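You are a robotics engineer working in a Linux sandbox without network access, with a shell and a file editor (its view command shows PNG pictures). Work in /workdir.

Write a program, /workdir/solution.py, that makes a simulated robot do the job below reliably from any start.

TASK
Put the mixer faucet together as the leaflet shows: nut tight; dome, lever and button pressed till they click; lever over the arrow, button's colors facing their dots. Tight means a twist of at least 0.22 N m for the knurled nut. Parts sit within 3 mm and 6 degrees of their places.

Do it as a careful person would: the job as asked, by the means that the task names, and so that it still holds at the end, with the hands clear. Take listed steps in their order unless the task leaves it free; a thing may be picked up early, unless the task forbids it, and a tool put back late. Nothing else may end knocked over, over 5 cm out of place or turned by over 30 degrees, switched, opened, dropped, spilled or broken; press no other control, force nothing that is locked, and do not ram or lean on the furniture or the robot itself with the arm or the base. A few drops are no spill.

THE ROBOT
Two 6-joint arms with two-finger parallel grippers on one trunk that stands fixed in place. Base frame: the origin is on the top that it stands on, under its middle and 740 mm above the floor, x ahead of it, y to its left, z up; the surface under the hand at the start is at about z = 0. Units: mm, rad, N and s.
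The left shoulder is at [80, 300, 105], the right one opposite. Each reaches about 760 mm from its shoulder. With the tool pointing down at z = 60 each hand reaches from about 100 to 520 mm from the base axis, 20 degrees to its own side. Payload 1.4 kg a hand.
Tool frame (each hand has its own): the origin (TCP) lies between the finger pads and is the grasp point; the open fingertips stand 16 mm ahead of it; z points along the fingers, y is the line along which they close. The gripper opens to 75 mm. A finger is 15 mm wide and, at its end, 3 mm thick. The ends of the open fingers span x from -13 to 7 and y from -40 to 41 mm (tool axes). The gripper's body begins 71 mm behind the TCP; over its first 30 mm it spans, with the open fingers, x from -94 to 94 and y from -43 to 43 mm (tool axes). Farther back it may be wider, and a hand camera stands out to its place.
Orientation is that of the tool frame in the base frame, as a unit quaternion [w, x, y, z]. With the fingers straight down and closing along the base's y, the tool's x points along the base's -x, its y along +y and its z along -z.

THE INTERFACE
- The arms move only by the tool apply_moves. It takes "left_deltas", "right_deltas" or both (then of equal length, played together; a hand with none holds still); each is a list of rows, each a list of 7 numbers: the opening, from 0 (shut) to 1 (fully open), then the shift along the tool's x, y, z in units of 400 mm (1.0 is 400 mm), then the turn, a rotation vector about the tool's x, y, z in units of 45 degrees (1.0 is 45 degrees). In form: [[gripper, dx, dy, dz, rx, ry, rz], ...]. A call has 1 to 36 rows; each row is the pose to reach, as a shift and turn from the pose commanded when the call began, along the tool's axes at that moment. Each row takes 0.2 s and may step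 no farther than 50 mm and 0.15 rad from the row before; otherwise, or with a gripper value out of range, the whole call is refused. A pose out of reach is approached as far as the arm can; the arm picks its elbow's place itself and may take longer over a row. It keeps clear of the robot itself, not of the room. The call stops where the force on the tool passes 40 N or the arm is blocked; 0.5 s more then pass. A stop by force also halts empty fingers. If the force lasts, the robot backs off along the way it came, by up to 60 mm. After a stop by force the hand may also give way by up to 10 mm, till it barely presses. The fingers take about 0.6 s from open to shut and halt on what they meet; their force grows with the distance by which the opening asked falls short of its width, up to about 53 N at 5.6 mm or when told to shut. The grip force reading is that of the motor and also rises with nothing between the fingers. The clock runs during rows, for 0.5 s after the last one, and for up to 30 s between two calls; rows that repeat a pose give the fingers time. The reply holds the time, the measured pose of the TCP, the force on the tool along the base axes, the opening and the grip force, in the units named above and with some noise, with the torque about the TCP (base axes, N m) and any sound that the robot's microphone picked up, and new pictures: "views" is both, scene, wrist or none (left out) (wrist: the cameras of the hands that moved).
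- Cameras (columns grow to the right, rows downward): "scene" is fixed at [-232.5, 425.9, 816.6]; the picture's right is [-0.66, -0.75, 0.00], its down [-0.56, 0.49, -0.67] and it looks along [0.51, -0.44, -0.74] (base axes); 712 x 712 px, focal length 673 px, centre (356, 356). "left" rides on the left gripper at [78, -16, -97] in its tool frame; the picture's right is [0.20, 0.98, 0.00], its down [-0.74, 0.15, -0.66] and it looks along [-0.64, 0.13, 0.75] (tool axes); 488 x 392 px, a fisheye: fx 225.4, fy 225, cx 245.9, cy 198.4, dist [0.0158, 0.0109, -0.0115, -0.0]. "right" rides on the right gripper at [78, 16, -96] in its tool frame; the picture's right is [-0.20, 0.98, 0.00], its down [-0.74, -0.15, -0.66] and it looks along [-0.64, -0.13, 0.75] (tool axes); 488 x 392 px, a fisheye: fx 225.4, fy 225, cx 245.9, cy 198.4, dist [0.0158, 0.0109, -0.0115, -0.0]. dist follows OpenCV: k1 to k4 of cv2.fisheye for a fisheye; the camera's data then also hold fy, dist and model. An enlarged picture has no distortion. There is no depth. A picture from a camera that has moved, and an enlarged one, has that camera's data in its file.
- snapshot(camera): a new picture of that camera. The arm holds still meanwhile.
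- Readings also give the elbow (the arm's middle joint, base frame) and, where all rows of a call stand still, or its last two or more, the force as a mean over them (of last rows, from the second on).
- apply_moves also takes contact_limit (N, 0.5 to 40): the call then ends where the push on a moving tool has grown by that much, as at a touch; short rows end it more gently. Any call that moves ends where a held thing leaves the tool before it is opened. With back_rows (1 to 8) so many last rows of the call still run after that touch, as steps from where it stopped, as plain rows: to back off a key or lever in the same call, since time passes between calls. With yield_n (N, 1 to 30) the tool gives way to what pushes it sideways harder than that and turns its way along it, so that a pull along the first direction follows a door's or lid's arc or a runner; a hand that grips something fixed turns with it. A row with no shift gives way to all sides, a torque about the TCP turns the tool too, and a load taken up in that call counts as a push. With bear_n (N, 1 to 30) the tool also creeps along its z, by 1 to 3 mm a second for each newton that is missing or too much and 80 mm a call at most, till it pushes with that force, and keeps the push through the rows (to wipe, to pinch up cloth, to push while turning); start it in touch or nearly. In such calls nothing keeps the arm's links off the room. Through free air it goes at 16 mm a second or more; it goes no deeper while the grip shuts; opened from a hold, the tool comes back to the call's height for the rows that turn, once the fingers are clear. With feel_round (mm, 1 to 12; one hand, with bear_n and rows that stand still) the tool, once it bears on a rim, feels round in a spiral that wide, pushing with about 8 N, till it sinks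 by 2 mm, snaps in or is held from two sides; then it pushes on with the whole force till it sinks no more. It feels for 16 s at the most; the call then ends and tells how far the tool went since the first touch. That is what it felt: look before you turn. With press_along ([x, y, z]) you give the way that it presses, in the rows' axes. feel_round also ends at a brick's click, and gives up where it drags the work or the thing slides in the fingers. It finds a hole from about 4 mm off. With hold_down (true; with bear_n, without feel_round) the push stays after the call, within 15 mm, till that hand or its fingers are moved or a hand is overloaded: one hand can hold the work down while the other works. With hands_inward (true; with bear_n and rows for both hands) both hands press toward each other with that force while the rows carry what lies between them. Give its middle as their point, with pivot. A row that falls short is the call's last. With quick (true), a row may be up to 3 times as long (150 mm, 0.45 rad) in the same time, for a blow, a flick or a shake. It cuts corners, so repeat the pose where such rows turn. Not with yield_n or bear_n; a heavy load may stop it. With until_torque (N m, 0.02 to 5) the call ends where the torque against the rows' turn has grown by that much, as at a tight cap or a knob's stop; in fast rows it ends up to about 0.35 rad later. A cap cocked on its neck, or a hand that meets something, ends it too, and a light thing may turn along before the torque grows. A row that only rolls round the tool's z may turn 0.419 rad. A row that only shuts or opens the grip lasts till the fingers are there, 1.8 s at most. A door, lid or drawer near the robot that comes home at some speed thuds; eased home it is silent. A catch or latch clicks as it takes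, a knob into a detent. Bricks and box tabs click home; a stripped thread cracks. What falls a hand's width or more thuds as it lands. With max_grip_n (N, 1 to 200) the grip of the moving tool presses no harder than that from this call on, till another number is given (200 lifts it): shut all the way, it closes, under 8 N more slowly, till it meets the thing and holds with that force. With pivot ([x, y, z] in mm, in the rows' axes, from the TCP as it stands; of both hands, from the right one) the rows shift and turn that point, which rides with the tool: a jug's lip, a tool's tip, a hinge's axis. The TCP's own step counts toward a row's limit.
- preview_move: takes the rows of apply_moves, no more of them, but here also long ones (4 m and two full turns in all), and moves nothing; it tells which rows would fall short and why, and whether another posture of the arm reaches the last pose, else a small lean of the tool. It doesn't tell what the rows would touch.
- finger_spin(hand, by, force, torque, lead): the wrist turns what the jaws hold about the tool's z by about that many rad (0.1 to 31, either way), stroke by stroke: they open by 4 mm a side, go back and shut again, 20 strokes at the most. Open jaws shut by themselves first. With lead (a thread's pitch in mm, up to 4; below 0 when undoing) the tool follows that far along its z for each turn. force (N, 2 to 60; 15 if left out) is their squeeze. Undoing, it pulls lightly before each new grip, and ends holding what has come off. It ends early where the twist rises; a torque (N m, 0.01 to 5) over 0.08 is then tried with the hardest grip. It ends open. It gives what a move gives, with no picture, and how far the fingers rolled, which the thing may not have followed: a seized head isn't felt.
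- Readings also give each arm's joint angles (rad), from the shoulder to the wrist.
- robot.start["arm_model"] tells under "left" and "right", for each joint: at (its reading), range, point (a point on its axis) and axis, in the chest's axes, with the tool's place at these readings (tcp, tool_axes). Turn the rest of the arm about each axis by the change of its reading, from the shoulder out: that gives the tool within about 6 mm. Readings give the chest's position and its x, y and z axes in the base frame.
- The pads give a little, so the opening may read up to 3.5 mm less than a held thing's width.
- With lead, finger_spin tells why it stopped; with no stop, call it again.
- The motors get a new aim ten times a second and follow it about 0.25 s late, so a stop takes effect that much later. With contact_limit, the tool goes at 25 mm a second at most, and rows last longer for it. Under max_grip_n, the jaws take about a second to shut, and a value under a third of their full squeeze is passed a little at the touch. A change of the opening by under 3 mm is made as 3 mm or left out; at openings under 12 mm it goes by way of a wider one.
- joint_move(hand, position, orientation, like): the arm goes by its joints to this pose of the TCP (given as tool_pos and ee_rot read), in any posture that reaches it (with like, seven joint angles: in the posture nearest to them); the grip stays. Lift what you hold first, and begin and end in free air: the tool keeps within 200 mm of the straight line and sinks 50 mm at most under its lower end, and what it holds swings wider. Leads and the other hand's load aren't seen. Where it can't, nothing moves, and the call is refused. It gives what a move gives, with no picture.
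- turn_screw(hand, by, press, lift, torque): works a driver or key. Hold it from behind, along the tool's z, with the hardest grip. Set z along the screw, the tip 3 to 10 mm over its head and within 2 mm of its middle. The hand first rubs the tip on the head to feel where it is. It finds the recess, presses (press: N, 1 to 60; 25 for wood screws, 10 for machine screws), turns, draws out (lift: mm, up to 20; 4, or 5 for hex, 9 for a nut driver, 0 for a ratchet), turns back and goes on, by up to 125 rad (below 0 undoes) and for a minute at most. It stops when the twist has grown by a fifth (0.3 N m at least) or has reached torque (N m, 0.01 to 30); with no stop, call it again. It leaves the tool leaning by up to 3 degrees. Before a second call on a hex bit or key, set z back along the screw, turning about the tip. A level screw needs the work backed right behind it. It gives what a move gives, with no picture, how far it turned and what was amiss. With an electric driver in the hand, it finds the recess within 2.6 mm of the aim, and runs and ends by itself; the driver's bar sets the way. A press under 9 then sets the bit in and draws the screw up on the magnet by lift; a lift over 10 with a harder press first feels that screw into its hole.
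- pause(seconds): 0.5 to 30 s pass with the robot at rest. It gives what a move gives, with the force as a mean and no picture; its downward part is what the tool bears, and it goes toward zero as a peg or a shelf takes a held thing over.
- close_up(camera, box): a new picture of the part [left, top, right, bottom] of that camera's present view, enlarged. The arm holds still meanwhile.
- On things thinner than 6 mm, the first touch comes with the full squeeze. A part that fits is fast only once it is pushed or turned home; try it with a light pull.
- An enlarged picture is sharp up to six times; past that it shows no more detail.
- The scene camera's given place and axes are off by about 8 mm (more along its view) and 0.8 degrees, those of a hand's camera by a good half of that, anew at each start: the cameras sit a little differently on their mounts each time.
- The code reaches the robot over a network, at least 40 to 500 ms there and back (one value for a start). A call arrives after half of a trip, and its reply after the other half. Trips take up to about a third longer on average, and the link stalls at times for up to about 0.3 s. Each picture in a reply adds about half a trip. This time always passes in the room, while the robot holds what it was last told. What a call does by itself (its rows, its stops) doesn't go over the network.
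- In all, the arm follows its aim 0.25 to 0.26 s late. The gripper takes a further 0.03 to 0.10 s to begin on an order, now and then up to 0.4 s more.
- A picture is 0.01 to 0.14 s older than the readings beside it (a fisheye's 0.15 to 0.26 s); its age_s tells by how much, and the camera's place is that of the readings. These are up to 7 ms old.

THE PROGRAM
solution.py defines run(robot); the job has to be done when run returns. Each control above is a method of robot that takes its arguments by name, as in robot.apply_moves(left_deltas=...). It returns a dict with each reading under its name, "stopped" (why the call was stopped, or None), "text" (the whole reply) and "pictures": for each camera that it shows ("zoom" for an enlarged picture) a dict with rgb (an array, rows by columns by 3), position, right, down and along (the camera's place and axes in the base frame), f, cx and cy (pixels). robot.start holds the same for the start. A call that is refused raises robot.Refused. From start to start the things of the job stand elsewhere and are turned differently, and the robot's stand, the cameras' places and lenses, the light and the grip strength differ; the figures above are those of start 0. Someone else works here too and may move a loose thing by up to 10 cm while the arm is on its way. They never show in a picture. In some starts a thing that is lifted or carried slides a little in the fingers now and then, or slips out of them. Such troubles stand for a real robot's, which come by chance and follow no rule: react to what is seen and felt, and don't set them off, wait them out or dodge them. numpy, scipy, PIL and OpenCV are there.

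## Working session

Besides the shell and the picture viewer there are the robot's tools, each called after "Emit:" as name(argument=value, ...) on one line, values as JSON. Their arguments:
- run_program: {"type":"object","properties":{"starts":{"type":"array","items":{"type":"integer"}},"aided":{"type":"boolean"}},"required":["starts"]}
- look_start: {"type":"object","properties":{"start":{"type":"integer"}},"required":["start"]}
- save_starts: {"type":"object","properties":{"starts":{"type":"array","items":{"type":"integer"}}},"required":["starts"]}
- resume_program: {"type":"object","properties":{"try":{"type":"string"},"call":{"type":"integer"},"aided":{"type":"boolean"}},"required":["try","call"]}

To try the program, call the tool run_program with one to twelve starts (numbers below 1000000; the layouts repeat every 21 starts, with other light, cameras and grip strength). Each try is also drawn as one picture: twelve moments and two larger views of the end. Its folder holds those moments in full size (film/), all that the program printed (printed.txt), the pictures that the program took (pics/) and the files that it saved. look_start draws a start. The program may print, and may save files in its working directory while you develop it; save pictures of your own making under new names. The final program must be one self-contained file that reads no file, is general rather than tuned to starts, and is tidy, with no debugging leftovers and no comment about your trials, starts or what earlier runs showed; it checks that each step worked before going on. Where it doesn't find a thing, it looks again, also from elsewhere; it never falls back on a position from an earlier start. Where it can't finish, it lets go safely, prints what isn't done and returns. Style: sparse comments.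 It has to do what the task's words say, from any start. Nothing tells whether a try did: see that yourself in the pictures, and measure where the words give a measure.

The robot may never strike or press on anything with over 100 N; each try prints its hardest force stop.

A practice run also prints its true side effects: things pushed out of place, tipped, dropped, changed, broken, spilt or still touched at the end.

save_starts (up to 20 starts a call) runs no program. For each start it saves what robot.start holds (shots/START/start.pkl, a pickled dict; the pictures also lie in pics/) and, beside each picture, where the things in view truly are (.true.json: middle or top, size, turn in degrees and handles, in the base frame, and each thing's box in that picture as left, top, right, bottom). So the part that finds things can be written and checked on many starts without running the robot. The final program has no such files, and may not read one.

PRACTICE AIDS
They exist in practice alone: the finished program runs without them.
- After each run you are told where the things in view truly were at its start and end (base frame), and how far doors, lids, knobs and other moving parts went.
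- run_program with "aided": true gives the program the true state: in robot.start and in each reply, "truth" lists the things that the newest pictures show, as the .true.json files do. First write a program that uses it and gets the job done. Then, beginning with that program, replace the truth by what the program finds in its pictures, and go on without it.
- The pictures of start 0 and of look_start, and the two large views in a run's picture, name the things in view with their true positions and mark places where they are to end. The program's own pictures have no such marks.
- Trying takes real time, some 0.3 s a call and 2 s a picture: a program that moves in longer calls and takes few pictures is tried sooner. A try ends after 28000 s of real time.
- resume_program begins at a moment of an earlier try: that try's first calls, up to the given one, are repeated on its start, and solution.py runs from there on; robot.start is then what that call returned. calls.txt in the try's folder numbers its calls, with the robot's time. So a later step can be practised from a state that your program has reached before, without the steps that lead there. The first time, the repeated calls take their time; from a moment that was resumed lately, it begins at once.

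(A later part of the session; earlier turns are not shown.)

```bash
cd /workdir; cat src/c_vision.py
```

```text
# ---------------------------------------------------------------- pictures

def camera_pose(picture):
    axes = np.c_[picture["right"], picture["down"], picture["along"]]
    return pose(Rotation.from_matrix(axes).as_matrix(), picture["position"])


class View:
    """An undistorted picture with its camera's pose."""

    def __init__(self, picture, camera):
        self.rgb, self.f, self.camera = picture["rgb"], picture["f"], camera
        self.centre = np.array([picture["cx"], picture["cy"]]) - 0.5
        gain = 110 / max(self.rgb.mean(), 30)
        self.smooth = cv2.GaussianBlur(10 * np.sqrt(self.rgb.astype(np.float32) * np.float32(gain) + 8), (0, 0), 1.0)
        self.free = np.ones(self.rgb.shape[:2], np.float32)
        self.edge_maps = {}

    @property
    def eye(self):
        return self.camera[:3, 3]

    def pixel(self, P):
        C = at(inv(self.camera), P)
        return C[..., :2] / np.maximum(C[..., 2:], 1e-3) * self.f + self.centre

    def zoom(self, point):
        """Pixels per mm."""
        return self.f / norm(point - self.eye)

    def slopes(self, P, pivot, ways):
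        """How far the points' pixels move along these ways with a turn about the pivot and a shift."""
        C = at(inv(self.camera), P)
        g = (np.c_[ways, -(ways * C[:, :2]).sum(1) / C[:, 2]] * self.f / C[:, 2:]) @ self.camera[:3, :3].T
        return np.c_[np.cross(P - pivot, g), g]

    def on_plane(self, uv, z):
        way = vector(*np.moveaxis((uv - self.centre) / self.f, -1, 0), 1) @ self.camera[:3, :3].T
        return self.eye + way * ((z - self.eye[2]) / np.minimum(way[..., 2], -1e-3))[..., None]

    def sample(self, image, uv, border=cv2.BORDER_REPLICATE):
        grid = np.clip(uv, -9, 9999).astype(np.float32).reshape(len(uv), -1, 2)
        values = cv2.remap(image, grid, None, cv2.INTER_LINEAR, borderMode=border)
        return values.reshape(uv.shape[:-1] + image.shape[2:])

    def colours(self, P):
        return self.sample(self.rgb, self.pixel(P)).astype(float)

    def likeness(self, colour):
        """How well each pixel has this colour."""
        r, g, b = np.moveaxis(np.log(cv2.GaussianBlur(self.rgb, (0, 0), 1.2) + np.float32(6)), -1, 0)
        return np.exp(-((r - b - colour[0]) / colour[2]) ** 4 - ((g - (r + b) / 2 - colour[1]) / colour[3]) ** 4) * self.free

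    def share(self, likeness, P):
        return self.sample(likeness, self.pixel(P), cv2.BORDER_CONSTANT).mean(-1)

    def shows(self, P):
        return self.sample(self.free, self.pixel(P), cv2.BORDER_CONSTANT) > 0.99

    def blank(self, P):
        """Leaves out the outline of these points."""
        cv2.fillConvexPoly(self.free, cv2.convexHull(np.clip(self.pixel(P), -20000, 20000).astype(np.int32)), 0)

    def outline(self, shape, T, screens):
        """The shape's edges that this view should show, and their share of all."""
        P, t = shape.edges(at(inv(T), self.eye))
        seen = np.ones(len(P), bool)
        for screen in screens:
            seen &= ~screen.hides(at(T, P), self.eye)
        seen &= self.shows(at(T, P))
        return P[seen], t[seen], seen.mean()

    def find_edges(self, P, t, reach):
        """Searches across each edge: gives its normals, offsets (px) and weights."""
        uv = self.pixel(P)
        way = unit(self.pixel(P + 0.01 * t) - uv)
        normal = np.c_[-way[:, 1], way[:, 0]]
        k = np.arange(-int(reach) - 2, int(reach) + 3)
        spots = uv[:, None] + normal[:, None] * k[:, None]
        profile = sum(self.sample(self.smooth, spots + s * way[:, None]) for s in (-2, 0, 2)) / 3
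        g = norm(profile[:, 2:] - profile[:, :-2], axis=-1) / 2
        a, b, c, k = g[:, :-2], g[:, 1:-1], g[:, 2:], k[2:-2]
        peak = (b >= a) & (b > c) & (b > 0.8)
        best = (peak * np.sqrt(b) * np.exp(-(k / reach) ** 2)).argmax(1)
        pick = np.arange(len(P)), best
        offset = k[best] + 0.5 * (a - c)[pick] / np.minimum((a - 2 * b + c)[pick], -1e-6)
        weight = peak[pick] * np.minimum(b[pick] / 3, 1)
        return normal, np.where(weight > 0, offset, 0), weight

    def edge_map(self, slack):
        """For eight directions, how clearly (in per cent) an edge runs that way within so many pixels."""
        if slack not in self.edge_maps:
            gx, gy = (cv2.Sobel(self.smooth, -1, *order, scale=1 / 8) for order in ((1, 0), (0, 1)))
            doubled = (gy * gy - gx * gx).sum(-1) - 2j * (gx * gy).sum(-1)
            strength = np.clip((np.sqrt(abs(doubled)) - 0.6) / 3, 0, 1) * self.free
            disc = cv2.getStructuringElement(cv2.MORPH_ELLIPSE, (2 * (slack // 2) + 1,) * 2)
            maps = np.array([cv2.GaussianBlur(cv2.dilate(np.float32(strength * np.cos(np.angle(doubled) / 2 - a) ** 12), disc),
                                              (0, 0), 0.3 + slack / 3) for a in np.arange(8) * np.pi / 8])
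            maps = np.where(self.free > 0, maps - 0.7 * np.roll(maps, 4, 0), 0.1)
            self.edge_maps[slack] = np.int8(np.rint(100 * np.pad(maps, ((0, 0), (1, 1), (1, 1)), constant_values=0.1)))
        return self.edge_maps[slack]

    def rate(self, shape, poses, slack, count=96):
        """How well the picture's edges bear out each pose, to within slack mm."""
        C = (inv(self.camera) @ poses).astype(np.float32)
        R, origin = C[:, :3, :3], C[:, None, :3, 3]
        P, t = shape.sketch(-(origin @ R)[:, 0], count) @ R.swapaxes(1, 2)
        P += origin
        flat = P[..., :2] / np.maximum(P[..., 2:], 1)
        way = t[..., :2] - flat * t[..., 2:]
        maps = self.edge_map(int(np.clip(slack * self.zoom(poses[len(poses) // 2, :3, 3]), 1, 24)))
        u, v = np.moveaxis(np.clip(flat * np.float32(self.f) + np.float32(self.centre + 1.5), 0, len(maps[0]) - 1).astype(int), -1, 0)
        return maps[np.rint(np.arctan2(way[..., 1], way[..., 0]) * np.float32(8 / np.pi)).astype(int) % 8, v, u].mean(1) / 100

    def solve(self, T, P, uv, firmness=0.0):
        """The pose, near T, that puts the points P on the pixels uv; also their misses."""
        x = np.zeros(6)
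        prior = firmness * np.diag(1 / np.repeat([0.07, 15], 3) ** 2) + 1e-9 * np.eye(6)
        for scale in (30, 10, 4, 2, 1, 0.7, 0.5, 0.5):
            W = at(T, P)
            miss = uv - self.pixel(W)
            J = np.vstack([self.slopes(W, W.mean(0), np.tile(axis, (len(P), 1))) for axis in np.eye(2)])
            w = np.tile(1 / (1 + (norm(miss, axis=1) / scale) ** 2), 2) if len(P) > 8 else np.ones(len(J))
            step = np.linalg.solve((J.T * w) @ J + prior, (J.T * w) @ miss.T.ravel() - prior @ x)
            x, T = x + step, about(W.mean(0), twist(step)) @ T
        return T, uv - self.pixel(at(T, P))


def fit(views, shape, T, doubt, reaches=(2, 1.5, 1, 0.7, 0.5), screens=()):
    """Draws a shape's edges onto those in the views. Doubt: how far off T's turns and shifts may be. Gives pose and score."""
    prior, moved = np.diag(10 / np.square(doubt)), np.zeros(6)
    for i, reach in enumerate(reaches):
        if i % 3 == 0:
            outlines = [(view, *view.outline(shape, T, screens)) for view in views]
            outlines = [(view, P, t) for view, P, t, share in outlines if len(P) > 12 and share > 0.15]
            if not outlines:
                return T, 0.0
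        rows = []
        for view, P, t in outlines:
            pixels = max(reach * view.zoom(T[:3, 3]), 2)
            normal, offset, weight = view.find_edges(at(T, P), t @ T[:3, :3].T, pixels)
            rows.append((view.slopes(at(T, P), T[:3, 3], normal), offset, weight, np.full(len(P), pixels)))
        J, offset, weight, pixels = map(np.concatenate, zip(*rows))
        step = np.zeros(6)
        for sharpness in (1, 2, 3):
            w = weight / (1 + ((offset - J @ step) * sharpness / pixels) ** 2) ** 2
            step = np.linalg.solve((J.T * w) @ J + prior, (J.T * w) @ offset - prior @ moved)
        moved, T = moved + step, about(T[:3, 3], twist(step)) @ T
    return T, float(np.mean(weight * np.exp(-2 * ((offset - J @ step) / pixels) ** 2)))


def refine(views, shape, guesses, doubt, slacks=(3, 1.5, 0.8), screens=()):
    """Searches round the guessed poses, ever more finely, and fits the best. Gives pose and score."""
    dice, poses = np.random.default_rng(0), np.reshape(guesses, (-1, 4, 4))
    for i, slack in enumerate(slacks):
        steps = twist((dice.normal(size=(3000, 6)) * doubt * 0.4 ** i).T)
        steps[:len(poses)] = np.eye(4)
        poses = poses[np.arange(3000) % len(poses)]
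        pivots = shift(*at(poses, shape.middle).T)
        poses = pivots @ steps @ inv(pivots) @ poses
        poses = poses[np.argsort(-sum(view.rate(shape, poses, slack) for view in views))[:40]]
    T, score = max((fit(views, shape, T, doubt, screens=screens) for T in poses[[0, 2, 6]]), key=lambda result: result[1])
    for *step, nearer in dice.normal(size=(16, 7)):
        nudge = shift(*4 * nearer * unit(views[-1].eye - T[:3, 3])) @ about(T[:3, 3], twist(np.minimum(doubt, [0.03] * 3 + [0.5] * 3) * step))
        other, better = fit(views, shape, nudge @ T, doubt, screens=screens)
        if better > score + 0.02 + 0.015 * norm((other - T)[:3, 3]):
            T, score = other, better
    return T, score


def spot_block(view):
    """The block's pose from its two dots and its arrow, or None."""
    hue, sat, val = cv2.split(cv2.cvtColor(cv2.GaussianBlur(view.rgb, (0, 0), 0.8), cv2.COLOR_RGB2HSV))
    hues = ((hue < 8) | (hue > 168), (hue > 100) & (hue < 132), (hue > 16) & (hue < 36))
    islands = [[], [], []]
    for colour, found in zip(hues, islands):
        for floor in (120, 170):
            _, _, stats, middles = cv2.connectedComponentsWithStats(np.uint8(colour & (sat > floor) & (val > 40)))
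            for stat, uv in zip(stats[1:], middles[1:]):
                if stat[4] < 12:
                    continue
                p, *near = view.on_plane(uv + [[0, 0], [1, 0], [0, 1]], SLAB)
                area = stat[4] * norm(np.cross(*(near - p)))
                if 100 < area < 600 and stat[4] > 0.3 * stat[2] * stat[3] and norm(p) < 800:
                    found.append((uv, p))
    best, least = None, 0.25
    for marks in itertools.product(*islands):
        red, blue, arrow = (complex(*p[:2]) for _, p in marks)
        scale = (red - blue) / complex(*(MARKS[0] - MARKS[1])[:2])
        miss = abs(arrow - (red + blue) / 2 - scale * (MARKS[2, 0] - MARKS[0, 0])) / 60 + abs(abs(scale) - 1) / 2
        if miss < least:
            origin = (red + blue) / 2 - scale * MARKS[0, 0]
            best, least = (shift(origin.real, origin.imag, 0) @ turn(0, 0, np.angle(scale)), marks), miss
    return None if best is None else view.solve(best[0], MARKS, np.array([uv for uv, _ in best[1]]), 1.0)[0]


class Granite:
    """A map of the block's speckled top, made from this run's pictures; it gives the block's pose exactly."""
    SCALE = 2.5
    GRID = np.stack(np.meshgrid(np.arange(-80, 80, 1 / SCALE), np.arange(-100, 100, 1 / SCALE), [SLAB],
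                                indexing="ij"), -1)[:, :, 0]

    def __init__(self, views, poses):
        self.map, self.known = self.flatten(views[0], poses[0])
        pairs = [self.pairs(v, T, 24) for v, T in zip(views, poses)]
        usable = [(v, T, p) for v, T, p in zip(views, poses, pairs) if len(p[0]) > 25]
        if len(usable) < 4:
            raise Trouble("the block is not seen well enough")
        dots = np.median([[self.dot(v, v.solve(T, *p)[0], mark) for mark in MARKS[:2]] for v, T, p in usable], 0)

        def warp(P, h):
            """Takes skew and perspective out of the map, and keeps the dots in their places."""
            z, (red, blue), marks = (Q[:, 0] + 1j * Q[:, 1] for Q in (P, dots, MARKS))
            z, red, blue = ((w + complex(*h[:2]) * w.conj()) / (1 + (h[2] * w.real + h[3] * w.imag) / 50) for w in (z, red, blue))
            z = marks[0] + (z - red) * (marks[1] - marks[0]) / (blue - red)
            return vector(z.real, z.imag, SLAB)

        h = least_squares(lambda h: np.concatenate([v.solve(T, warp(P, h), uv)[1].ravel() for v, T, (P, uv) in usable]),
                          np.zeros(4), loss="soft_l1", f_scale=0.3, max_nfev=12).x
        flats = [self.flatten(v, v.solve(T, warp(P, h), uv)[0]) for v, T, (P, uv) in usable]
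        self.known = np.sum([ok for _, ok in flats], 0) > 0
        self.map = np.ma.median(np.ma.array([f for f, _ in flats], mask=[~ok for _, ok in flats]), 0).filled(0).astype(np.float32)

    def dot(self, view, T, mark):
        colour = view.colours(at(T, self.GRID))
        away = norm(self.GRID - mark, axis=-1)
        tint = colour[..., 0] - colour[..., 2]
        inner, outer = np.median(tint[away < 5]), np.median(tint[(away > 11) & (away < 14)])
        return self.GRID[((tint - outer) / (inner - outer) > 0.5) & (away < 12)].mean(0)

    def flatten(self, view, T):
        way = unit(at(inv(T), view.eye) - self.GRID)
        along = np.clip(-(self.GRID * way)[..., :2].sum(-1) / np.maximum((way[..., :2] ** 2).sum(-1), 1e-6), 0, 95 / way[..., 2])
        clear = norm((self.GRID + along[..., None] * way)[..., :2], axis=-1) > 24
        ok = clear & view.shows(at(T, self.GRID)) & (abs(self.GRID[..., :2]) < [63, 83]).all(-1)
        flat = view.sample(view.rgb.astype(np.float32).mean(-1), view.pixel(at(T, self.GRID)))
        mean = cv2.GaussianBlur(flat, (0, 0), 8)
        return (flat - mean) / (mean + 10), ok

    def pairs(self, view, T, reach, half=13):
        """Map points and the pixels at which the view shows them."""
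        flat, ok = self.flatten(view, T)
        usable = cv2.erode(np.uint8(ok & self.known), np.ones((2 * half + 1,) * 2, np.uint8))
        edge, points, moved = half + reach, [], []
        for i, j in itertools.product(*(range(edge, n - edge, 18) for n in flat.shape)):
            if not usable[i, j]:
                continue
            c = cv2.matchTemplate(flat[i - edge:i + edge + 1, j - edge:j + edge + 1],
                                  self.map[i - half:i + half + 1, j - half:j + half + 1], cv2.TM_CCOEFF_NORMED)
            a, b = np.unravel_index(c.argmax(), c.shape)
            if c[a, b] > 0.65 and 0 < min(a, b) and max(a, b) < 2 * reach:
                fine = [0.5 * (u - w) / min(u - 2 * v + w, -1e-6) for u, v, w in (c[a - 1:a + 2, b], c[a, b - 1:b + 2])]
                points.append(self.GRID[i, j])
                moved.append(self.GRID[i, j] + np.r_[np.add([a, b], fine) - reach, 0] / self.SCALE)
        return np.reshape(points, (-1, 3)), view.pixel(at(T, np.reshape(moved, (-1, 3))))

    def track(self, view, T=np.eye(4)):
        """The block's pose, or None."""
        for reach in (28, 6):
            P, uv = self.pairs(view, T, reach)
            if len(P) < 20:
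                return None
            T, miss = view.solve(T, P, uv)
        good = P[norm(miss, axis=1) < 0.7]
        return T if len(good) >= 20 and np.linalg.eigvalsh(np.cov(good[:, :2].T))[0] > 40 else None


def button_turn(views, T):
    """The button's pose, turned so that its red half lies toward its +y."""
    angles = rad(np.arange(0, 360, 3))
    spots = np.concatenate([vector(r * np.cos(angles), r * np.sin(angles), 12.45) for r in (3, 4, 5)])
    for _ in range(2):
        colours = np.mean([view.colours(at(T, spots)) for view in views], 0)
        tint = (colours[:, 0] - colours[:, 2]) / (colours[:, 0] + colours[:, 2] + 20)
        red = np.clip((tint - np.mean(np.percentile(tint, [20, 80]))) * 8, -1, 1) @ spots
        T = T @ turn(0, 0, np.arctan2(red[1], red[0]) - np.pi / 2)
    return T


def button_end(view, T):
    """The button's pose, the right way up: its foot has a sharp rim where its head has a bevel."""
    flip = about(BUTTON.middle, turn(np.pi, 0, 0))
    if at(inv(T), view.eye)[2] < BUTTON.middle[2]:
        T, _ = refine([view], BUTTON, T @ flip, [0.03] * 3 + [1.5] * 3, (1.5, 0.8))
    P, t = circle(7.55, 11.4, step=0.5)
    near = P[:, :2] @ unit(at(inv(T), view.eye)[:2]) > 3.5
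    _, _, rim = view.find_edges(at(T, P[near]), t[near] @ T[:3, :3].T, max(0.3 * view.zoom(T[:3, 3]), 1.5))
    return T @ flip if rim.mean() > 0.75 else T


def lug_turn(view, T):
    """The cartridge's pose, turned so that its white lug and its square stem fit the picture."""
    poses = T @ turn(0, 0, rad(np.arange(0, 360, 3)))
    lug = at(poses, vector(-19.5, [-2, 0, 2], 35.4))
    hidden = CARTRIDGE.hides(at(inv(T), lug[:, 1]) + 1.5 * UP, at(inv(T), view.eye))
    white = np.where(hidden, 0.4, view.share(view.likeness(PALE), lug))
    return poses[np.argmax(view.rate(CARTRIDGE, poses, 0.8) + 0.3 * white)]


def sightings(view, part, known, dice):
    """The likeliest places and attitudes of a loose part in a view: for each a rating and some poses."""
    like = view.likeness(part.colour)
    scale = view.zoom(view.on_plane(np.full(2, len(like) / 2), 0))
    like *= np.clip(3.5 - 5 * cv2.blur(like, (int(90 * scale) | 1,) * 2), 0, 1)
    for thing in known:
        for uv in view.pixel(at(thing.pose, np.r_[thing.shape.skin, thing.shape.flesh])).clip(-99, 999):
            cv2.circle(like, uv.astype(int).tolist(), int(6 * scale), 0, -1)
    uv = np.argwhere(cv2.erode(like, np.ones((3, 3))) > 0.5)[:, ::-1]
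    spots = view.on_plane(uv, 20)
    uv = uv[((spots[:, :2] > TABLE[0]) & (spots[:, :2] < TABLE[1])).all(1) & (norm(spots - view.eye, axis=1) < 520)]
    if len(uv) < 10:
        return []
    n, likely = min(30000, len(uv) * (2 + 10 * part.keyed)), []
    for rest in part.rests:
        poses = part.resting(0, 0, dice.uniform(0, 2 * np.pi, n), FLOOR, rest)
        anchors = at(poses, dice.choice(part.shape.flesh, (n, 1)))[:, 0]
        poses = shift(*(view.on_plane(dice.choice(uv, n), anchors[:, 2]) - anchors).T) @ poses
        rating = view.rate(part.shape, poses, 5, 24) + 0.3 * view.share(like, at(poses, part.shape.flesh[:10]))
        likely.append(poses[np.argsort(-rating)[:500]])
    poses = np.concatenate(likely)
    share = view.share(like, at(poses, part.shape.flesh))
    rating = (view.rate(part.shape, poses, 4) + 0.3 * share) * (share > 0.12)
    middles, found = at(poses, part.shape.middle), []
    while len(found) < 6 and rating.max() > 0.4:
        best = rating.argmax()
        rivals = rating * (norm(middles - middles[best], axis=1) < 25) * (abs(tilt(poses) - tilt(poses[best])) < 0.7)
        found.append((rating.max(), poses[np.argsort(-rivals)[:min(12, np.count_nonzero(rivals))]]))
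        rating = rating - rivals
    return found


def spot_trays(views):
    grid = np.stack(np.meshgrid(*map(np.arange, *TABLE, (5, 5)), [FLOOR]), -1).reshape(-1, 3)
    votes = sum((view.share(view.likeness(SLATE), grid[:, None]) - 0.4) * view.shows(grid) for view in views)
    trays = []
    for side, shape in zip((1, -1), TRAYS):
        blue = grid[(votes > 0) & (side * grid[:, 1] > 0)]
        if len(blue) > 600:
            way = np.linalg.eigh(np.cov(blue[:, :2].T))[1][:, 0]
            guess = shift(*blue.mean(0)[:2], 0) @ turn(0, 0, np.arctan(way[1] / way[0]))
            T, _ = refine(views, shape, guess, [0.001, 0.001, 0.1, 12, 12, 0.2], (16, 8, 4))
            trays.append(Thing("tray", shape, T))
    return trays
```

```bash
cd /workdir; cat src/d_arm.py
```

```text
# ---------------------------------------------------------------- the arms

LOW = np.array([-2.583, -1.536, 0.035, -1.536, 0.035, -2.059])
HIGH = np.array([3.019, 2.059, 3.054, 1.536, 3.107, 2.059])
WRIST_TO_TCP = np.array([44, 0, 166.3])
SAG = rad([0, 0.06, 0.14, 0.2, 0.75, 0.5])
STIFFNESS = np.array([85, 85, 85, 10, 10, 10])


def links(side, q):
    """The frames of the six joints and of the tool; side is 1 for the left arm, -1 for the right."""
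    q = np.moveaxis(q, -1, 0)
    steps = (shift(60, 300 * side, 105) @ turn(0, 0, -side * q[0]),
             shift(20, 0, 0) @ turn(0, q[1], 0),
             shift(0, 0, 264) @ turn(0, q[2] - np.pi / 2, 0),
             shift(245, 0, 60) @ turn(0, q[3] - np.pi / 2, 0),
             shift(0, 0, -74) @ turn(side * (q[4] - np.pi / 2), 0, 0),
             turn(0, 0, side * q[5]),
             np.diag([-1, 1, -1, 1]) @ shift(*WRIST_TO_TCP))
    return np.array(list(itertools.accumulate(steps, np.matmul)))


def joints(side, T):
    """Joint angles for tool poses; nan where the arm is too short."""
    x, y, z = np.moveaxis(at(T, -WRIST_TO_TCP) - [60, 300 * side, 105], -1, 0)
    azimuth = np.arctan2(y, x)
    R = turn(0, 0, -azimuth) @ T
    pitch = np.arctan2(R[..., 0, 2], -R[..., 2, 2])
    yaw = np.arcsin(np.clip(R[..., 1, 2], -1, 1))
    r, z = np.hypot(x, y) - 20 - 74 * np.sin(pitch), z + 74 * np.cos(pitch)
    c = (264 ** 2 + r * r + z * z - 245 ** 2 - 60 ** 2) / (2 * 264 * np.hypot(r, z))
    upper = np.pi / 2 - np.arctan2(z, r) - np.arccos(np.where(abs(c) < 0.995, c, np.nan))
    fore = np.pi / 2 - np.arctan2(z - 264 * np.cos(upper), r - 264 * np.sin(upper)) + np.arctan2(60, 245)
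    back = turn(0, -pitch, 0).swapaxes(-1, -2) @ R
    roll = np.arctan2(back[..., 0, 1], -back[..., 0, 0])
    return vector(-azimuth * side, upper, fore - upper, np.pi - pitch - fore, np.pi / 2 + side * yaw, -side * roll)


def levers(side, frames, point, force):
    """The torque (N m) that a force at a point puts on each joint."""
    axes = np.array([s * F[..., :3, i] for F, i, s in zip(frames, (2, 1, 1, 1, 0, 2), (-side, 1, 1, 1, side, side))])
    return np.moveaxis((np.cross(point - frames[:6, ..., :3, 3], force) * axes).sum(-1), 0, -1) / 1000


def weight(side, q):
    frames = links(side, np.nan_to_num(q))
    masses = ((1, [0, 0, 132], 12), (2, [122, 0, 30], 9), (3, [0, 0, -37], 4), (5, [-5, 0, -60], 10))
    return sum(levers(side, frames, at(frames[i], p), -m * UP) * (np.arange(6) <= i) for i, p, m in masses)


def room(q):
    """How far the joints are from their stops."""
    return np.nan_to_num(np.minimum(q - LOW, HIGH - q).min(-1), nan=-1.0)


def finger(width, side):
    """Points on both faces of a finger, in the tool's frame."""
    points = []
    for z in (16, 11, 5, -3, -12, -22, -33, -45, -56):
        back, thickness = np.interp(z, [-58, -52, -39, 16], [-96, -80, -58, -6]), np.interp(z, [-55, -10, 16], [24, 7, 3])
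        for x in np.linspace(back, 6.5, int((6.5 - back) / (4 + (16 - z) / 7)) + 1):
            points += [(x, side * (width / 2 + y), z) for y in (0, thickness)]
    return np.array(points)


def hand(width, side):
    """Balls (x, y, z, radius) that make up a hand."""
    fingers = np.r_[finger(width, 1), finger(width, -1)]
    palm = [(x, y, -73, 15) for x in np.linspace(-81, -7, 5) for y in np.linspace(-1, 1, 5) * max(28, width / 2 + 9)]
    motor = [(-44, 0, z, 33) for z in (-110, -140, -170, -200)]
    camera = [(x, -16 * side * x / 84, -108, 12) for x in (10, 32, 54)] + [(84, -16 * side, -104, 22)]
    return np.r_[np.c_[fingers, np.zeros(len(fingers))], palm, motor, camera]


class Arm:
    """One arm. Its poses are true ones in the block's frame: the readings, put right by calibration."""

    def __init__(self, robot, name, sounds):
        self.robot, self.name, self.sounds, self.side = robot, name, sounds, 1 if name == "left" else -1
        self.lens = {k: v for k, v in robot.start["pictures"][name].items() if k != "rgb"}
        self.offsets, self.sag, self.stand = np.zeros(6), SAG, np.eye(4)
        self.read(robot.start)
        self.aim = self.motors.copy()
        self.given_mount = inv(links(self.side, self.motors)[-1]) @ camera_pose(self.lens)
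        self.mount = self.given_mount
        self.opening, self.lead, self.load, self.hold = self.width, np.zeros(6), None, None

    def read(self, reply):
        self.reply = reply
        angles = np.delete(reply[self.name + "_joint angles"], 2)
        q = joints(self.side, pose(links(self.side, angles)[-1, :3, :3], reply[self.name + "_tool_pos"]))
        self.motors = q if abs(q - angles).max() < 0.02 else angles
        self.width = reply[self.name + "_grip_width"]
        self.force, self.torque = np.array(reply[self.name + "_ft_force"]), np.array(reply[self.name + "_wrist_torque"])

    def listen(self, reply):
        for line in reply["text"].splitlines():
            if line.startswith("heard"):
                self.sounds += re.findall("snap|click|pop", line)

    def frames(self, motors):
        return self.stand @ links(self.side, motors + self.offsets + self.sag * weight(self.side, motors))

    def tool_at(self, motors):
        return self.frames(motors)[-1]

    @property
    def tool(self):
        return self.tool_at(self.motors)

    @property
    def carried(self):
        return self.tool @ self.hold

    @property
    def base(self):
        return at(self.stand, [60, 300 * self.side, 0])

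    def motors_for(self, T):
        q = joints(self.side, inv(self.stand) @ T) - self.offsets
        return q - self.sag * weight(self.side, q)

    def azimuth(self, point):
        return np.arctan2(point[1] - self.base[1], point[0] - self.base[0])

    def parking(self):
        azimuth = max(0.6 * self.side, np.arcsin(np.clip((WALL + 135 - self.base[1]) / 230, -1, 0.3)))
        return self.motors_for(shift(*self.base) @ turn(0, 0, azimuth) @ shift(230, 0, 240) @ leaning(0, rad(25)))

    def rows(self, aims):
        steps = inv(links(self.side, self.aim)[-1]) @ links(self.side, aims)[-1]
        rows = np.c_[np.full(len(steps), min(self.opening / 75, 1.0)), steps[:, :3, 3] / 400, rotvec(steps) / (np.pi / 4)]
        return {self.name + "_deltas": rows.tolist()}

    def allows(self, T):
        """Whether the robot, which keeps its hands off its body, lets the tool come down to this pose with a little to spare."""
        nearer = shift(*6 * unit((self.base - T[:3, 3]) * [1, 1, 0])) @ T
        aims = self.motors_for(np.array([raised(T, 35), T, nearer]))
        aims = aims[room(aims) > 0]
        way = np.linspace(self.aim, aims[0], 7)[1:-1]
        way[:, 2] = np.minimum(way[:, 2], 1.7)
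        try:
            text = self.robot.preview_move(**self.rows(np.r_[way, aims]))["text"]
        except self.robot.Refused:
            return True
        return not re.search("row [678]: [^;]*body", text)

    def play(self, aims, **options):
        """Runs through joint aims. Gives why the robot stopped, or None."""
        aims = np.array(aims)
        for i in range(0, len(aims), 36):
            try:
                self.read(self.robot.apply_moves(**self.rows(aims[i:i + 36]), **options))
            except self.robot.Refused as refusal:
                raise Trouble(f"the {self.name} arm refused a move: {refusal}") from refusal
            self.aim = aims[i:i + 36][-1]
            self.listen(self.reply)
            if self.load and self.width < self.load.width - 7:
                part = self.unload()
                part.lose()
                self.slacken()
                raise Trouble(f"the {part.name} slipped out")
            if self.reply["stopped"]:
                self.slacken()
                break
        return self.reply["stopped"]

    def slacken(self):
        self.aim, self.lead = self.motors.copy(), np.zeros(6)

    def unload(self):
        part, self.load.pose, self.load = self.load, self.carried, None
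        return part

    def go(self, aims):
        """A move through free air."""
        stop = self.play(aims)
        if stop:
            raise Trouble(f"the {self.name} arm stopped: {stop}")
        self.aim = np.clip(self.aim, self.motors - 0.03, self.motors + 0.03)
        self.lead = self.aim - self.motors

    def grip(self, opening, **options):
        self.opening = opening
        return self.play([self.aim] * 2, **options)

    def trace(self, poses, push=0.0, **options):
        """Runs through tool poses, allowing for the joints' friction and bearing down with this force."""
        poses = np.reshape(poses, (-1, 4, 4))
        q = self.motors_for(poses)
        if room(q).min() < 0:
            raise Trouble(f"out of the {self.name} arm's reach")
        path = [self.aim]
        for aim in q + self.lead + levers(self.side, self.frames(q), poses[:, :3, 3], -push * UP) / STIFFNESS:
            path += self.swing(path[-1], aim)
        return self.play(path[1:] + path[-1:], **options)

    def creep(self, T):
        """A step that also makes up for what the last one fell short."""
        if self.trace(T):
            raise Trouble(f"the {self.name} hand met something")
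        self.lead = np.clip(self.aim - self.motors, -0.04, 0.04)

    def descend(self, T, point, tolerance):
        """Brings a point of the tool down to its place in ever shorter steps, so that the joints do not reverse."""
        tries = 4
        for _ in range(24):
            miss = at(self.tool, point) - at(T, point)
            centred = norm(miss[:2]) < tolerance
            if miss[2] < tolerance:
                tries -= 1
                if centred or not tries:
                    return
            self.creep(raised(T, max(0.55 * miss[2] - (tolerance if centred else 0.2), min(miss[2] - 0.2, 0))))
        self.slacken()
        if norm(miss) > 8:
            raise Trouble(f"the {self.name} hand does not get down")

    def rise(self, height):
        """Straight up, as far as the arm reaches."""
        aims = self.motors_for(between(self.tool, raised(self.tool, height), 10))
        path = [self.aim]
        for aim in itertools.takewhile(lambda q: room(q) > 0, aims):
            path += self.swing(path[-1], aim)
        self.go(path)

    def swing(self, a, b):
        """Joint aims from a to b, in steps that a row may take."""
        for n in itertools.count(int(abs(b - a).max() / 0.1) + 1):
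            aims = a + np.outer(0.5 - 0.5 * np.cos(np.linspace(0, np.pi, n + 1)), b - a)
            tools = links(self.side, aims)[-1]
            steps = inv(tools[:-1]) @ tools[1:]
            if norm(steps[:, :3, 3], axis=1).max() < 40 and norm(rotvec(steps), axis=1).max() < 0.13:
                return list(aims[1:])

    def fisheye(self, C):
        r = np.maximum(np.hypot(C[..., 0], C[..., 1]), 1e-9)
        a = np.arctan2(r, C[..., 2])
        a = a * np.polyval([*self.lens["dist"][::-1], 1], np.minimum(a * a, 2))
        return C[..., :2] * (a / r)[..., None] * [self.lens["f"], self.lens["fy"]] + [self.lens["cx"], self.lens["cy"]]

    def look(self, points, margin=6):
        """An enlarged picture that holds these points."""
        uv = self.fisheye(at(inv(self.tool @ self.mount), points))
        low = np.clip(uv.min(0) - margin, [30, 0], [420, 300])
        high = np.clip(uv.max(0) + margin, low + 30, [458, 340])
        reply = self.robot.close_up(camera=self.name, box=[int(v) for v in (*low, *high)])
        self.listen(reply)
        picture = reply["pictures"]["zoom"]
        motors = joints(self.side, camera_pose(picture) @ inv(self.given_mount))
        self.motors = motors if np.isfinite(motors).all() else self.motors
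        view = View(picture, self.tool @ self.mount)
        view.motors = self.motors
        for side in (1, -1):
            view.blank(at(self.tool, finger(self.width - 2, side) * [1.05, 1.03, 1.05]))
        return view

    def calibrate(self, views, blocks):
        """Fits joint offsets, sag, camera mount and stand to the block's poses in these views."""
        motors, cameras = np.array([v.motors for v in views]), inv(blocks) @ np.array([v.camera for v in views])
        spread = np.r_[[0.015] * 3, [0.04] * 3, [0.007] * 3, [4] * 3, [0.03] * 3, [20] * 3, SAG * 0.4 + 1e-5]
        stand, base = self.stand, self.base

        def misses(x):
            self.offsets, self.mount = x[:6], self.given_mount @ twist(x[6:12])
            self.stand, self.sag = about(base, twist(x[12:18])) @ stand, SAG + x[18:]
            D = inv(cameras) @ self.tool_at(motors) @ self.mount
            return np.r_[D[:, :3, 3].ravel(), 250 * rotvec(D).ravel(), 0.5 * x / spread]

        x = least_squares(misses, np.zeros(len(spread)), x_scale=spread, loss="soft_l1").x
        return np.sqrt(np.mean(misses(x)[:3 * len(motors)] ** 2))
```

```bash
cd /workdir; cat src/e_cell.py
```

```text
# ---------------------------------------------------------------- planning

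LIFT, MARGIN = 70.0, 22.0
RISES = np.array([0, 12, 35, LIFT])
UNSEEN = 130.0  # how high a thing that is not yet found may stand


def grasps(part):
    """Tool poses in the part's frame, and what speaks against each. A round part gets those of one azimuth only."""
    height, dislike, lean = np.array([(*grip, lean) for grip in part.grips.items() for lean in rad(range(-34, 80, 7))]).T
    poses = fingertips(0, lean, 8 * lean - 6.5 * np.sign(lean), height)
    dislike += ((lean - rad(20)) / rad(25)) ** 2
    if part.fallen and part.waists:
        waist, lean = np.reshape(np.meshgrid(part.waists, rad(range(-180, 180, 8))), (2, -1))
        poses, dislike = shift(0, 0, waist) @ leaning(0, lean) @ shift(0, 0, min(part.width / 4, 6) - 16), 0 * lean
    azimuths = rad(range(0, 360, 10) if part.keyed else [0])
    poses = (shift(part.grip_x, 0, 0) @ turn(0, 0, azimuths)[:, None] @ poses).reshape(-1, 4, 4)
    balls = hand(part.width + 4, 0)
    free = (part.shape.distance(at(poses, balls[:, :3]), balls[:, 3] + 5) - balls[:, 3]).min(1) > 0.5
    return poses[free], np.tile(dislike, len(azimuths))[free]


def spread(edges, places):
    """Least costs of getting to each place and each hold, from given costs at places. Edges: by arm, place and grasp."""
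    for _ in range(4):
        holds = (places[:, None] + edges).min(1, keepdims=True)
        places = np.minimum(places, (holds + edges).min((0, 2)))
    return places[:, None], holds


class Cell:
    """What stands where, and how the arms get round it."""

    def __init__(self, arms):
        self.arms, self.parts, self.trays = arms, kit(), []
        self.block = Thing("block", BLOCK, np.eye(4))
        self.dice = np.random.default_rng(0)

    def other(self, arm):
        return self.arms[arm is self.arms[0]]

    def things(self, skip=None):
        held = [arm.load for arm in self.arms]
        return [self.block] + self.trays + [p for p in self.parts if p.pose is not None and p not in held and p is not skip]

    def floor(self, points):
        inside = [(abs(at(inv(tray.pose), points) - tray.shape.middle) < tray.shape.half)[..., :2].all(-1) for tray in self.trays]
        return FLOOR * np.any(inside + [np.zeros(points.shape[:-1], bool)], axis=0)

    def distances(self, arm, points, radii, skip=None, parked=True):
        """Least distances of sets of balls to the leaflet's zone, the robot, each thing and the wall."""
        other = self.other(arm)
        frames = other.frames(other.parking() if parked and not other.load else other.motors)
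        solids = [(LEAFLET_ZONE, np.eye(4)), (MAST, arm.stand), (PLINTH, shift(*arm.base)), (PLINTH, shift(*other.base)),
                  (UPPER_ARM, frames[1]), (FOREARM, frames[2]), (HAND, frames[-1])]
        solids += [(thing.shape, thing.pose) for thing in self.things(skip)]
        return np.stack([shape.gap(T, points, radii) for shape, T in solids] + [(points[..., 1] - radii - WALL).min(-1)], -1)

    def gaps(self, arm, motors, opening, skip=None, parked=True):
        """As distances, for the arm and its load; then to its own upper arm and to the table. The fingers close on skip."""
        frames, balls = arm.frames(motors), hand(opening, arm.side)
        if skip:
            closed = hand(skip.width, arm.side)
            balls = np.r_[balls, closed[closed[:, 2] > -40]]
        if arm.load and arm.load is not skip:
            balls = np.r_[balls, np.pad(at(arm.hold, arm.load.shape.skin), ((0, 0), (0, 1)))]
        points, radii = at(frames[-1], balls[:, :3]), balls[:, 3]
        links_ = np.concatenate([at(frames[2], np.linspace([0, 0, 30], [245, 0, 60], 5)), frames[4][..., None, :3, 3]], -2)
        rest = self.distances(arm, np.concatenate([points, links_], -2), np.r_[radii, [42] * 6], skip, parked)
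        ground = FLOOR if all(part.pose is not None for part in self.parts) else UNSEEN
        height = points[..., 2] - radii - ground + np.interp(balls[:, 2], [-30, 16], [0, 12])
        return np.concatenate([rest, vector(UPPER_ARM.gap(frames[1], points, radii), height.min(-1))], -1)

    def strain(self, arm, part, poses, grips, rises):
        """What the floor and the arm's reach have against grasps on the part in these poses; inf if they rule one out."""
        tools = poses @ grips
        floor = np.minimum(at(poses, part.shape.skin)[..., 2].min(-1), FLOOR + 1)
        corners = [(x, side * part.width / 2, z) for x, z in ((-6, 16), (6, 16), (-96, -58), (100, -88)) for side in (1, -1)]
        ok = at(tools, corners)[..., 2].min(-1) > floor - 1
        slack = np.zeros(ok.shape)
        if ok.any():
            slack[ok] = room(arm.motors_for(raised(tools[ok][:, None], rises[[0, -1]]))).min(-1)
        return np.where(slack > 0.06, 1.5 * np.exp((0.06 - slack) / 0.1) + 4 * tools[..., 2, 1] ** 2, np.inf)

    def risk(self, arm, part, poses, grips, rises):
        """What the things around have against each pair of a pose and a grasp, with the hand coming from above."""
        motors = np.nan_to_num(arm.motors_for(raised((poses @ grips)[:, None], rises)))
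        balls = hand(part.opening, arm.side)
        own = part.shape.gap(poses[:, None], at(arm.tool_at(motors), balls[:, :3]), balls[:, 3])
        gaps = np.c_[self.gaps(arm, motors, part.opening, part).min(1), own.min(1)]
        risk = 6 * np.exp(-np.maximum(gaps[:, 1:], 0) / 2.2).sum(1) + np.maximum(10 - gaps[:, 0], 0) / 12
        return np.where(gaps[:, 1:].min(1) > 0.5, risk, np.inf)

    def effort(self, arm, part, poses, grips):
        """Strain and risk together, by pose and grasp."""
        cost = self.strain(arm, part, poses[:, None], grips, RISES)
        pairs = np.argwhere(np.isfinite(cost))
        for first in range(0, len(pairs), 400):
            p, g = pairs[first:first + 400].T
            cost[p, g] += self.risk(arm, part, poses[p], grips[g], RISES)
        return cost

    def choose(self, part, poses, grips, dislike):
        """The arm and grasp that suit the part in all these poses, or None."""
        costs = [self.effort(arm, part, poses, grips).max(0) + dislike + norm(arm.base - part.pose[:3, 3]) / 200
                 + self.dice.uniform(0, 0.2, len(grips)) for arm in self.arms]
        index, grip = np.unravel_index(np.argmin(costs), np.shape(costs))
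        return (self.arms[index], grips[grip]) if np.isfinite(costs).any() else None

    def free_spots(self, part, attitude):
        """Poses in which the part could be set down."""
        grid = np.stack(np.meshgrid(np.arange(-170, 70, 15), np.arange(-420, 421, 15), [0]), -1).reshape(-1, 3)
        grid = grid[self.distances(self.arms[0], grid[:, None] + 9 * UP, np.array([40]), part).min(-1) > 5]
        wishes = np.array([part.pose[:3, 3], [-125, 0, 0], [-40, 140, 0], [-40, -140, 0]])
        spots = grid[np.unique(norm(grid[:, None] - wishes, axis=-1).argmin(0))]
        yaws = rad(range(0, 360, 20) if part.keyed or tilt(attitude) > 0.1 else [0])
        poses = part.resting(*spots.T[:2, :, None], yaws, self.floor(spots)[:, None], attitude).reshape(-1, 4, 4)
        poses = poses[self.distances(self.arms[0], at(poses, part.shape.skin), np.zeros(1), part).min(-1) > 12]
        return poses[np.ptp(self.floor(at(poses, part.shape.skin)), axis=1) == 0]

    def way_out(self, ring):
        """For a ring that is hemmed in so that fingers fit on no two sides: its poses on a way into the open. Else None."""
        angles = rad(np.arange(0, 360, 10))
        ways, skin = vector(np.cos(angles), np.sin(angles), 0), ring.points()
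        sides = ring.middle() * [1, 1, 0] + (ring.width / 2 + 8) * ways + (skin[:, 2].min() + 6) * UP
        gaps = self.distances(self.arms[0], sides[:, None], np.zeros(1), ring)[:, 1:].min(1)
        if gaps.reshape(2, -1).min(0).max() > 7:
            return None
        paths = shift(*(ways[:, None] * np.linspace(0, 40, 6)[:, None]).T).swapaxes(0, 1) @ ring.pose
        gaps = self.distances(self.arms[0], at(paths, ring.shape.skin), np.zeros(1), ring)[..., 1:].min(-1)
        gains = gaps[:, 1:].min(1) + gaps[:, -1] - 2 * gaps[:, 0]
        return paths[gains.argmax()] if gains.max() > 5 else None

    def ways_up(self, part):
        """Poses that take a fallen part toward standing, and what speaks against each. It tips the rest of the way when let go."""
        sides = [rest for rest in part.rests if abs(rest[2, 2]) < 0.3 and tilt(part.pose) > rad(125)]
        poses, penalties = [], []
        for rest, tip in itertools.product(sides or part.rests[:1], (0, 12, 24)):
            axis = unit(np.cross(part.pose[2, :3], rest[2, :3]) + [1e-6, 0, 0])
            poses.append(self.free_spots(part, rest @ turn(*rad(tip) * axis)))
            penalties += [tip / 8] * len(poses[-1])
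        return np.concatenate(poses), np.array(penalties)

    def plan(self, part, targets, penalties, above):
        """Gives the arm and grasp that move the part, and its next pose: one of the targets, or a stop on the way; or nothing."""
        plans = []
        for roundabout, (rank, spare) in itertools.product((False, True), enumerate(SPARES)):
            part.opening = part.width + spare
            stops = self.free_spots(part, pose(part.pose[:3, :3], 0) if part.fallen else part.rests[0]) if roundabout else targets[:0]
            cost, *plan = self.cheapest(part, targets, penalties, above, stops)
            plans.append((cost + 2.5 * rank, part.opening, plan))
            cost, part.opening, plan = min(plans, key=lambda p: p[0])
            self.cost = cost  #D
            if cost < 8:
                break
        return plan

    def cheapest(self, part, targets, penalties, above, stops):
        """Searches the graph of places and holds. The risk of a link is worked out only once it lies on a promising way."""
        grips, dislike = grasps(part)
        holders = [arm for arm in self.arms if arm.load]
        if holders:
            grips, dislike = np.r_[[inv(holders[0].hold)], grips], np.r_[0, dislike]
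        places = np.r_[[part.pose], targets, stops][:, None] @ turn(0, 0, rad([0] if part.keyed else range(0, 360, 10)))
        rises = np.array([RISES] + [[0, 15, above / 2, above]] * len(targets) + [RISES] * len(stops))
        start, end = np.full((2, len(places)), np.inf)
        start[0], end[1:len(targets) + 1] = 0, penalties
        # Links are indexed by arm, place, the round part's turn about its axis, and grasp.
        cost = np.array([[self.strain(arm, part, poses[:, None], grips, heights) for poses, heights in zip(places, rises)] for arm in self.arms])
        cost += (dislike + 1) / 2 + self.dice.uniform(0, 0.02, cost.shape)
        for T in part.failed_grasps:
            cost[:, 0] += 5 * np.exp(-(norm(rotvec(inv(T) @ places[0][:, None] @ grips), axis=-1) / 0.3) ** 2)
        known, refusals = np.isinf(cost), 0
        if holders:
            cost[:, 0], known[:, 0] = np.inf, True
            cost[self.arms.index(holders[0]), 0, 0, 0] = 0.1
        while True:
            (to_place, to_hold), (from_place, from_hold) = (spread(cost.min(2), ends) for ends in (start, end))
            if np.isinf(from_place[0, 0]):
                return (np.inf,)
            through = cost + np.minimum(to_place + from_hold, to_hold + from_place)[:, :, None]
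            through[:, 0] -= 2
            links_ = np.argwhere(~known & (through < from_place[0, 0] + 1))
            links_ = links_[np.argsort(through[tuple(links_.T)])[:400]]
            if len(links_) and through[tuple(links_[0])] < from_place[0, 0] + 1e-6:
                for a, arm in enumerate(self.arms):
                    _, p, t, g = links_[links_[:, 0] == a].T
                    if len(p):
                        cost[a, p, t, g] += self.risk(arm, part, places[p, t], grips[g], rises[p])
                known[tuple(links_.T)] = True
                continue
            way, p = [], 0
            while from_place[p, 0] < end[p] and len(way) < 8:
                a, t, g = np.unravel_index((cost[:, p] + from_hold).argmin(), cost[:, p].shape)
                way.append((a, p, t, g))
                p, t = np.unravel_index((cost[a, :, :, g] + from_place).argmin(), cost[a, :, :, g].shape)
                way.append((a, p, t, g))
            refused = [(a, p, t, g) for a, p, t, g in way[len(holders):]
                       if refusals < 60 and not self.arms[a].allows(places[p, t] @ grips[g])]
            if not refused:
                (a, _, spin, g), (_, p, t, _) = way[:2]
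                relabel = inv(part.pose) @ places[0, spin]
                return from_place[0, 0], self.arms[a], relabel @ grips[g], places[p, t] @ inv(relabel)
            cost[refused[0]], refusals = np.inf, refusals + 1

    def viewpoint(self, arm, point, distance, elevation, radius, skip=None):
        """What speaks against the best place for looking at a point, and its joint angles."""
        azimuth, lean, roll, up, across, far = self.dice.uniform([-2.6, -0.6, -0.5, 0.42, -0.3, 0.95], [2.6, 1.2, 0.5, 0.62, 0.3, 1.4], (2500, 6)).T
        cameras = leaning(arm.azimuth(point) + azimuth, lean) @ turn(roll, 0, 0) @ arm.mount
        ways = (cameras[:, :3, :3] @ unit(vector(across, -up, 1))[..., None])[..., 0]
        cameras[:, :3, 3] = point - ways * (distance * far)[:, None]
        motors = arm.motors_for(cameras @ inv(arm.mount))
        cost = 4 * abs(np.arcsin(-ways[:, 2]) - elevation) + 4 * (far - 1) + 0.25 * norm(motors - arm.motors, axis=1) + abs(across)
        best = np.argsort(np.where(room(motors) > 0.1, cost, np.inf))[:250]
        best = best[room(motors[best]) > 0.1]
        if not len(best):
            return np.inf, None
        along = np.linspace(0.1, 0.8, 15)
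        rays = cameras[best, None, :3, 3] + ways[best, None] * (distance * far[best, None] * along)[..., None]
        sight = np.minimum(self.distances(arm, rays, radius * along, skip)[:, 1:].min(1),
                           UPPER_ARM.gap(arm.frames(motors[best])[1], rays, radius * along))
        cost = cost[best] + np.maximum(-sight, 0) / radius * 4 + np.where(self.gaps(arm, motors[best], arm.opening).min(1) > MARGIN, 0, np.inf)
        return cost.min(), motors[best[cost.argmin()]]

    def route(self, arm, goal):
        """Joint angles to pass on the way to the goal."""
        if room(goal) < 0:
            raise Trouble(f"out of the {arm.name} arm's reach")
        opening = max(arm.opening, arm.width)
        ends = np.array([arm.motors, goal])
        end_gaps, end_tools = self.gaps(arm, ends, opening, parked=False), arm.tool_at(ends)
        lifts = np.clip(arm.motors_for(raised(end_tools[:, None], np.array([30, 75]))), LOW + 0.05, HIGH - 0.05)

        def clear(a, b):
            motors = np.linspace(a, b, int(norm((b - a) * [40, 40, 30, 20, 20, 10])) + 3)
            away = norm(arm.tool_at(motors)[:, None, :3, 3] - end_tools[:, :3, 3], axis=-1)
            need = np.minimum((end_gaps - 3 + 0.1 * away[..., None]).min(1), margin)
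            return (self.gaps(arm, motors, opening, parked=False) >= need).all()

        for margin in (MARGIN, MARGIN / 2, 4):
            starts, goals = ([end] + [q for q in high if room(q) > 0 and clear(end, q)] for end, high in zip(ends, lifts))
            for a, b in itertools.product(starts, goals):
                if clear(a, b):
                    return [a, b, goal]
            share, spread = self.dice.uniform(-0.15, 1.15, (2, 600, 1)).clip(0, 1)
            vias = a + share * (b - a) + spread * (self.dice.normal(size=(600, 6)) * 0.4 + [0, -0.4, -0.1, 0, 0, 0])
            vias = vias[room(vias) > 0.1]
            vias = vias[self.gaps(arm, vias, opening, parked=False).min(1) > margin + 5]
            early, late = [], []
            for via in vias[np.argsort(norm((vias[:, None] - ends) * [2, 2, 2, 1, 1, 0.5], axis=-1).sum(1))][:80]:
                leaves, arrives = clear(a, via), clear(via, b)
                if leaves and arrives:
                    return [a, via, b, goal]
                early += [via] * int(leaves)
                late += [via] * int(arrives)
            for first, second in itertools.product(early[:8], late[:8]):
                if clear(first, second):
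                    return [a, first, second, b, goal]
        raise Trouble(f"the {arm.name} arm finds no way")
```

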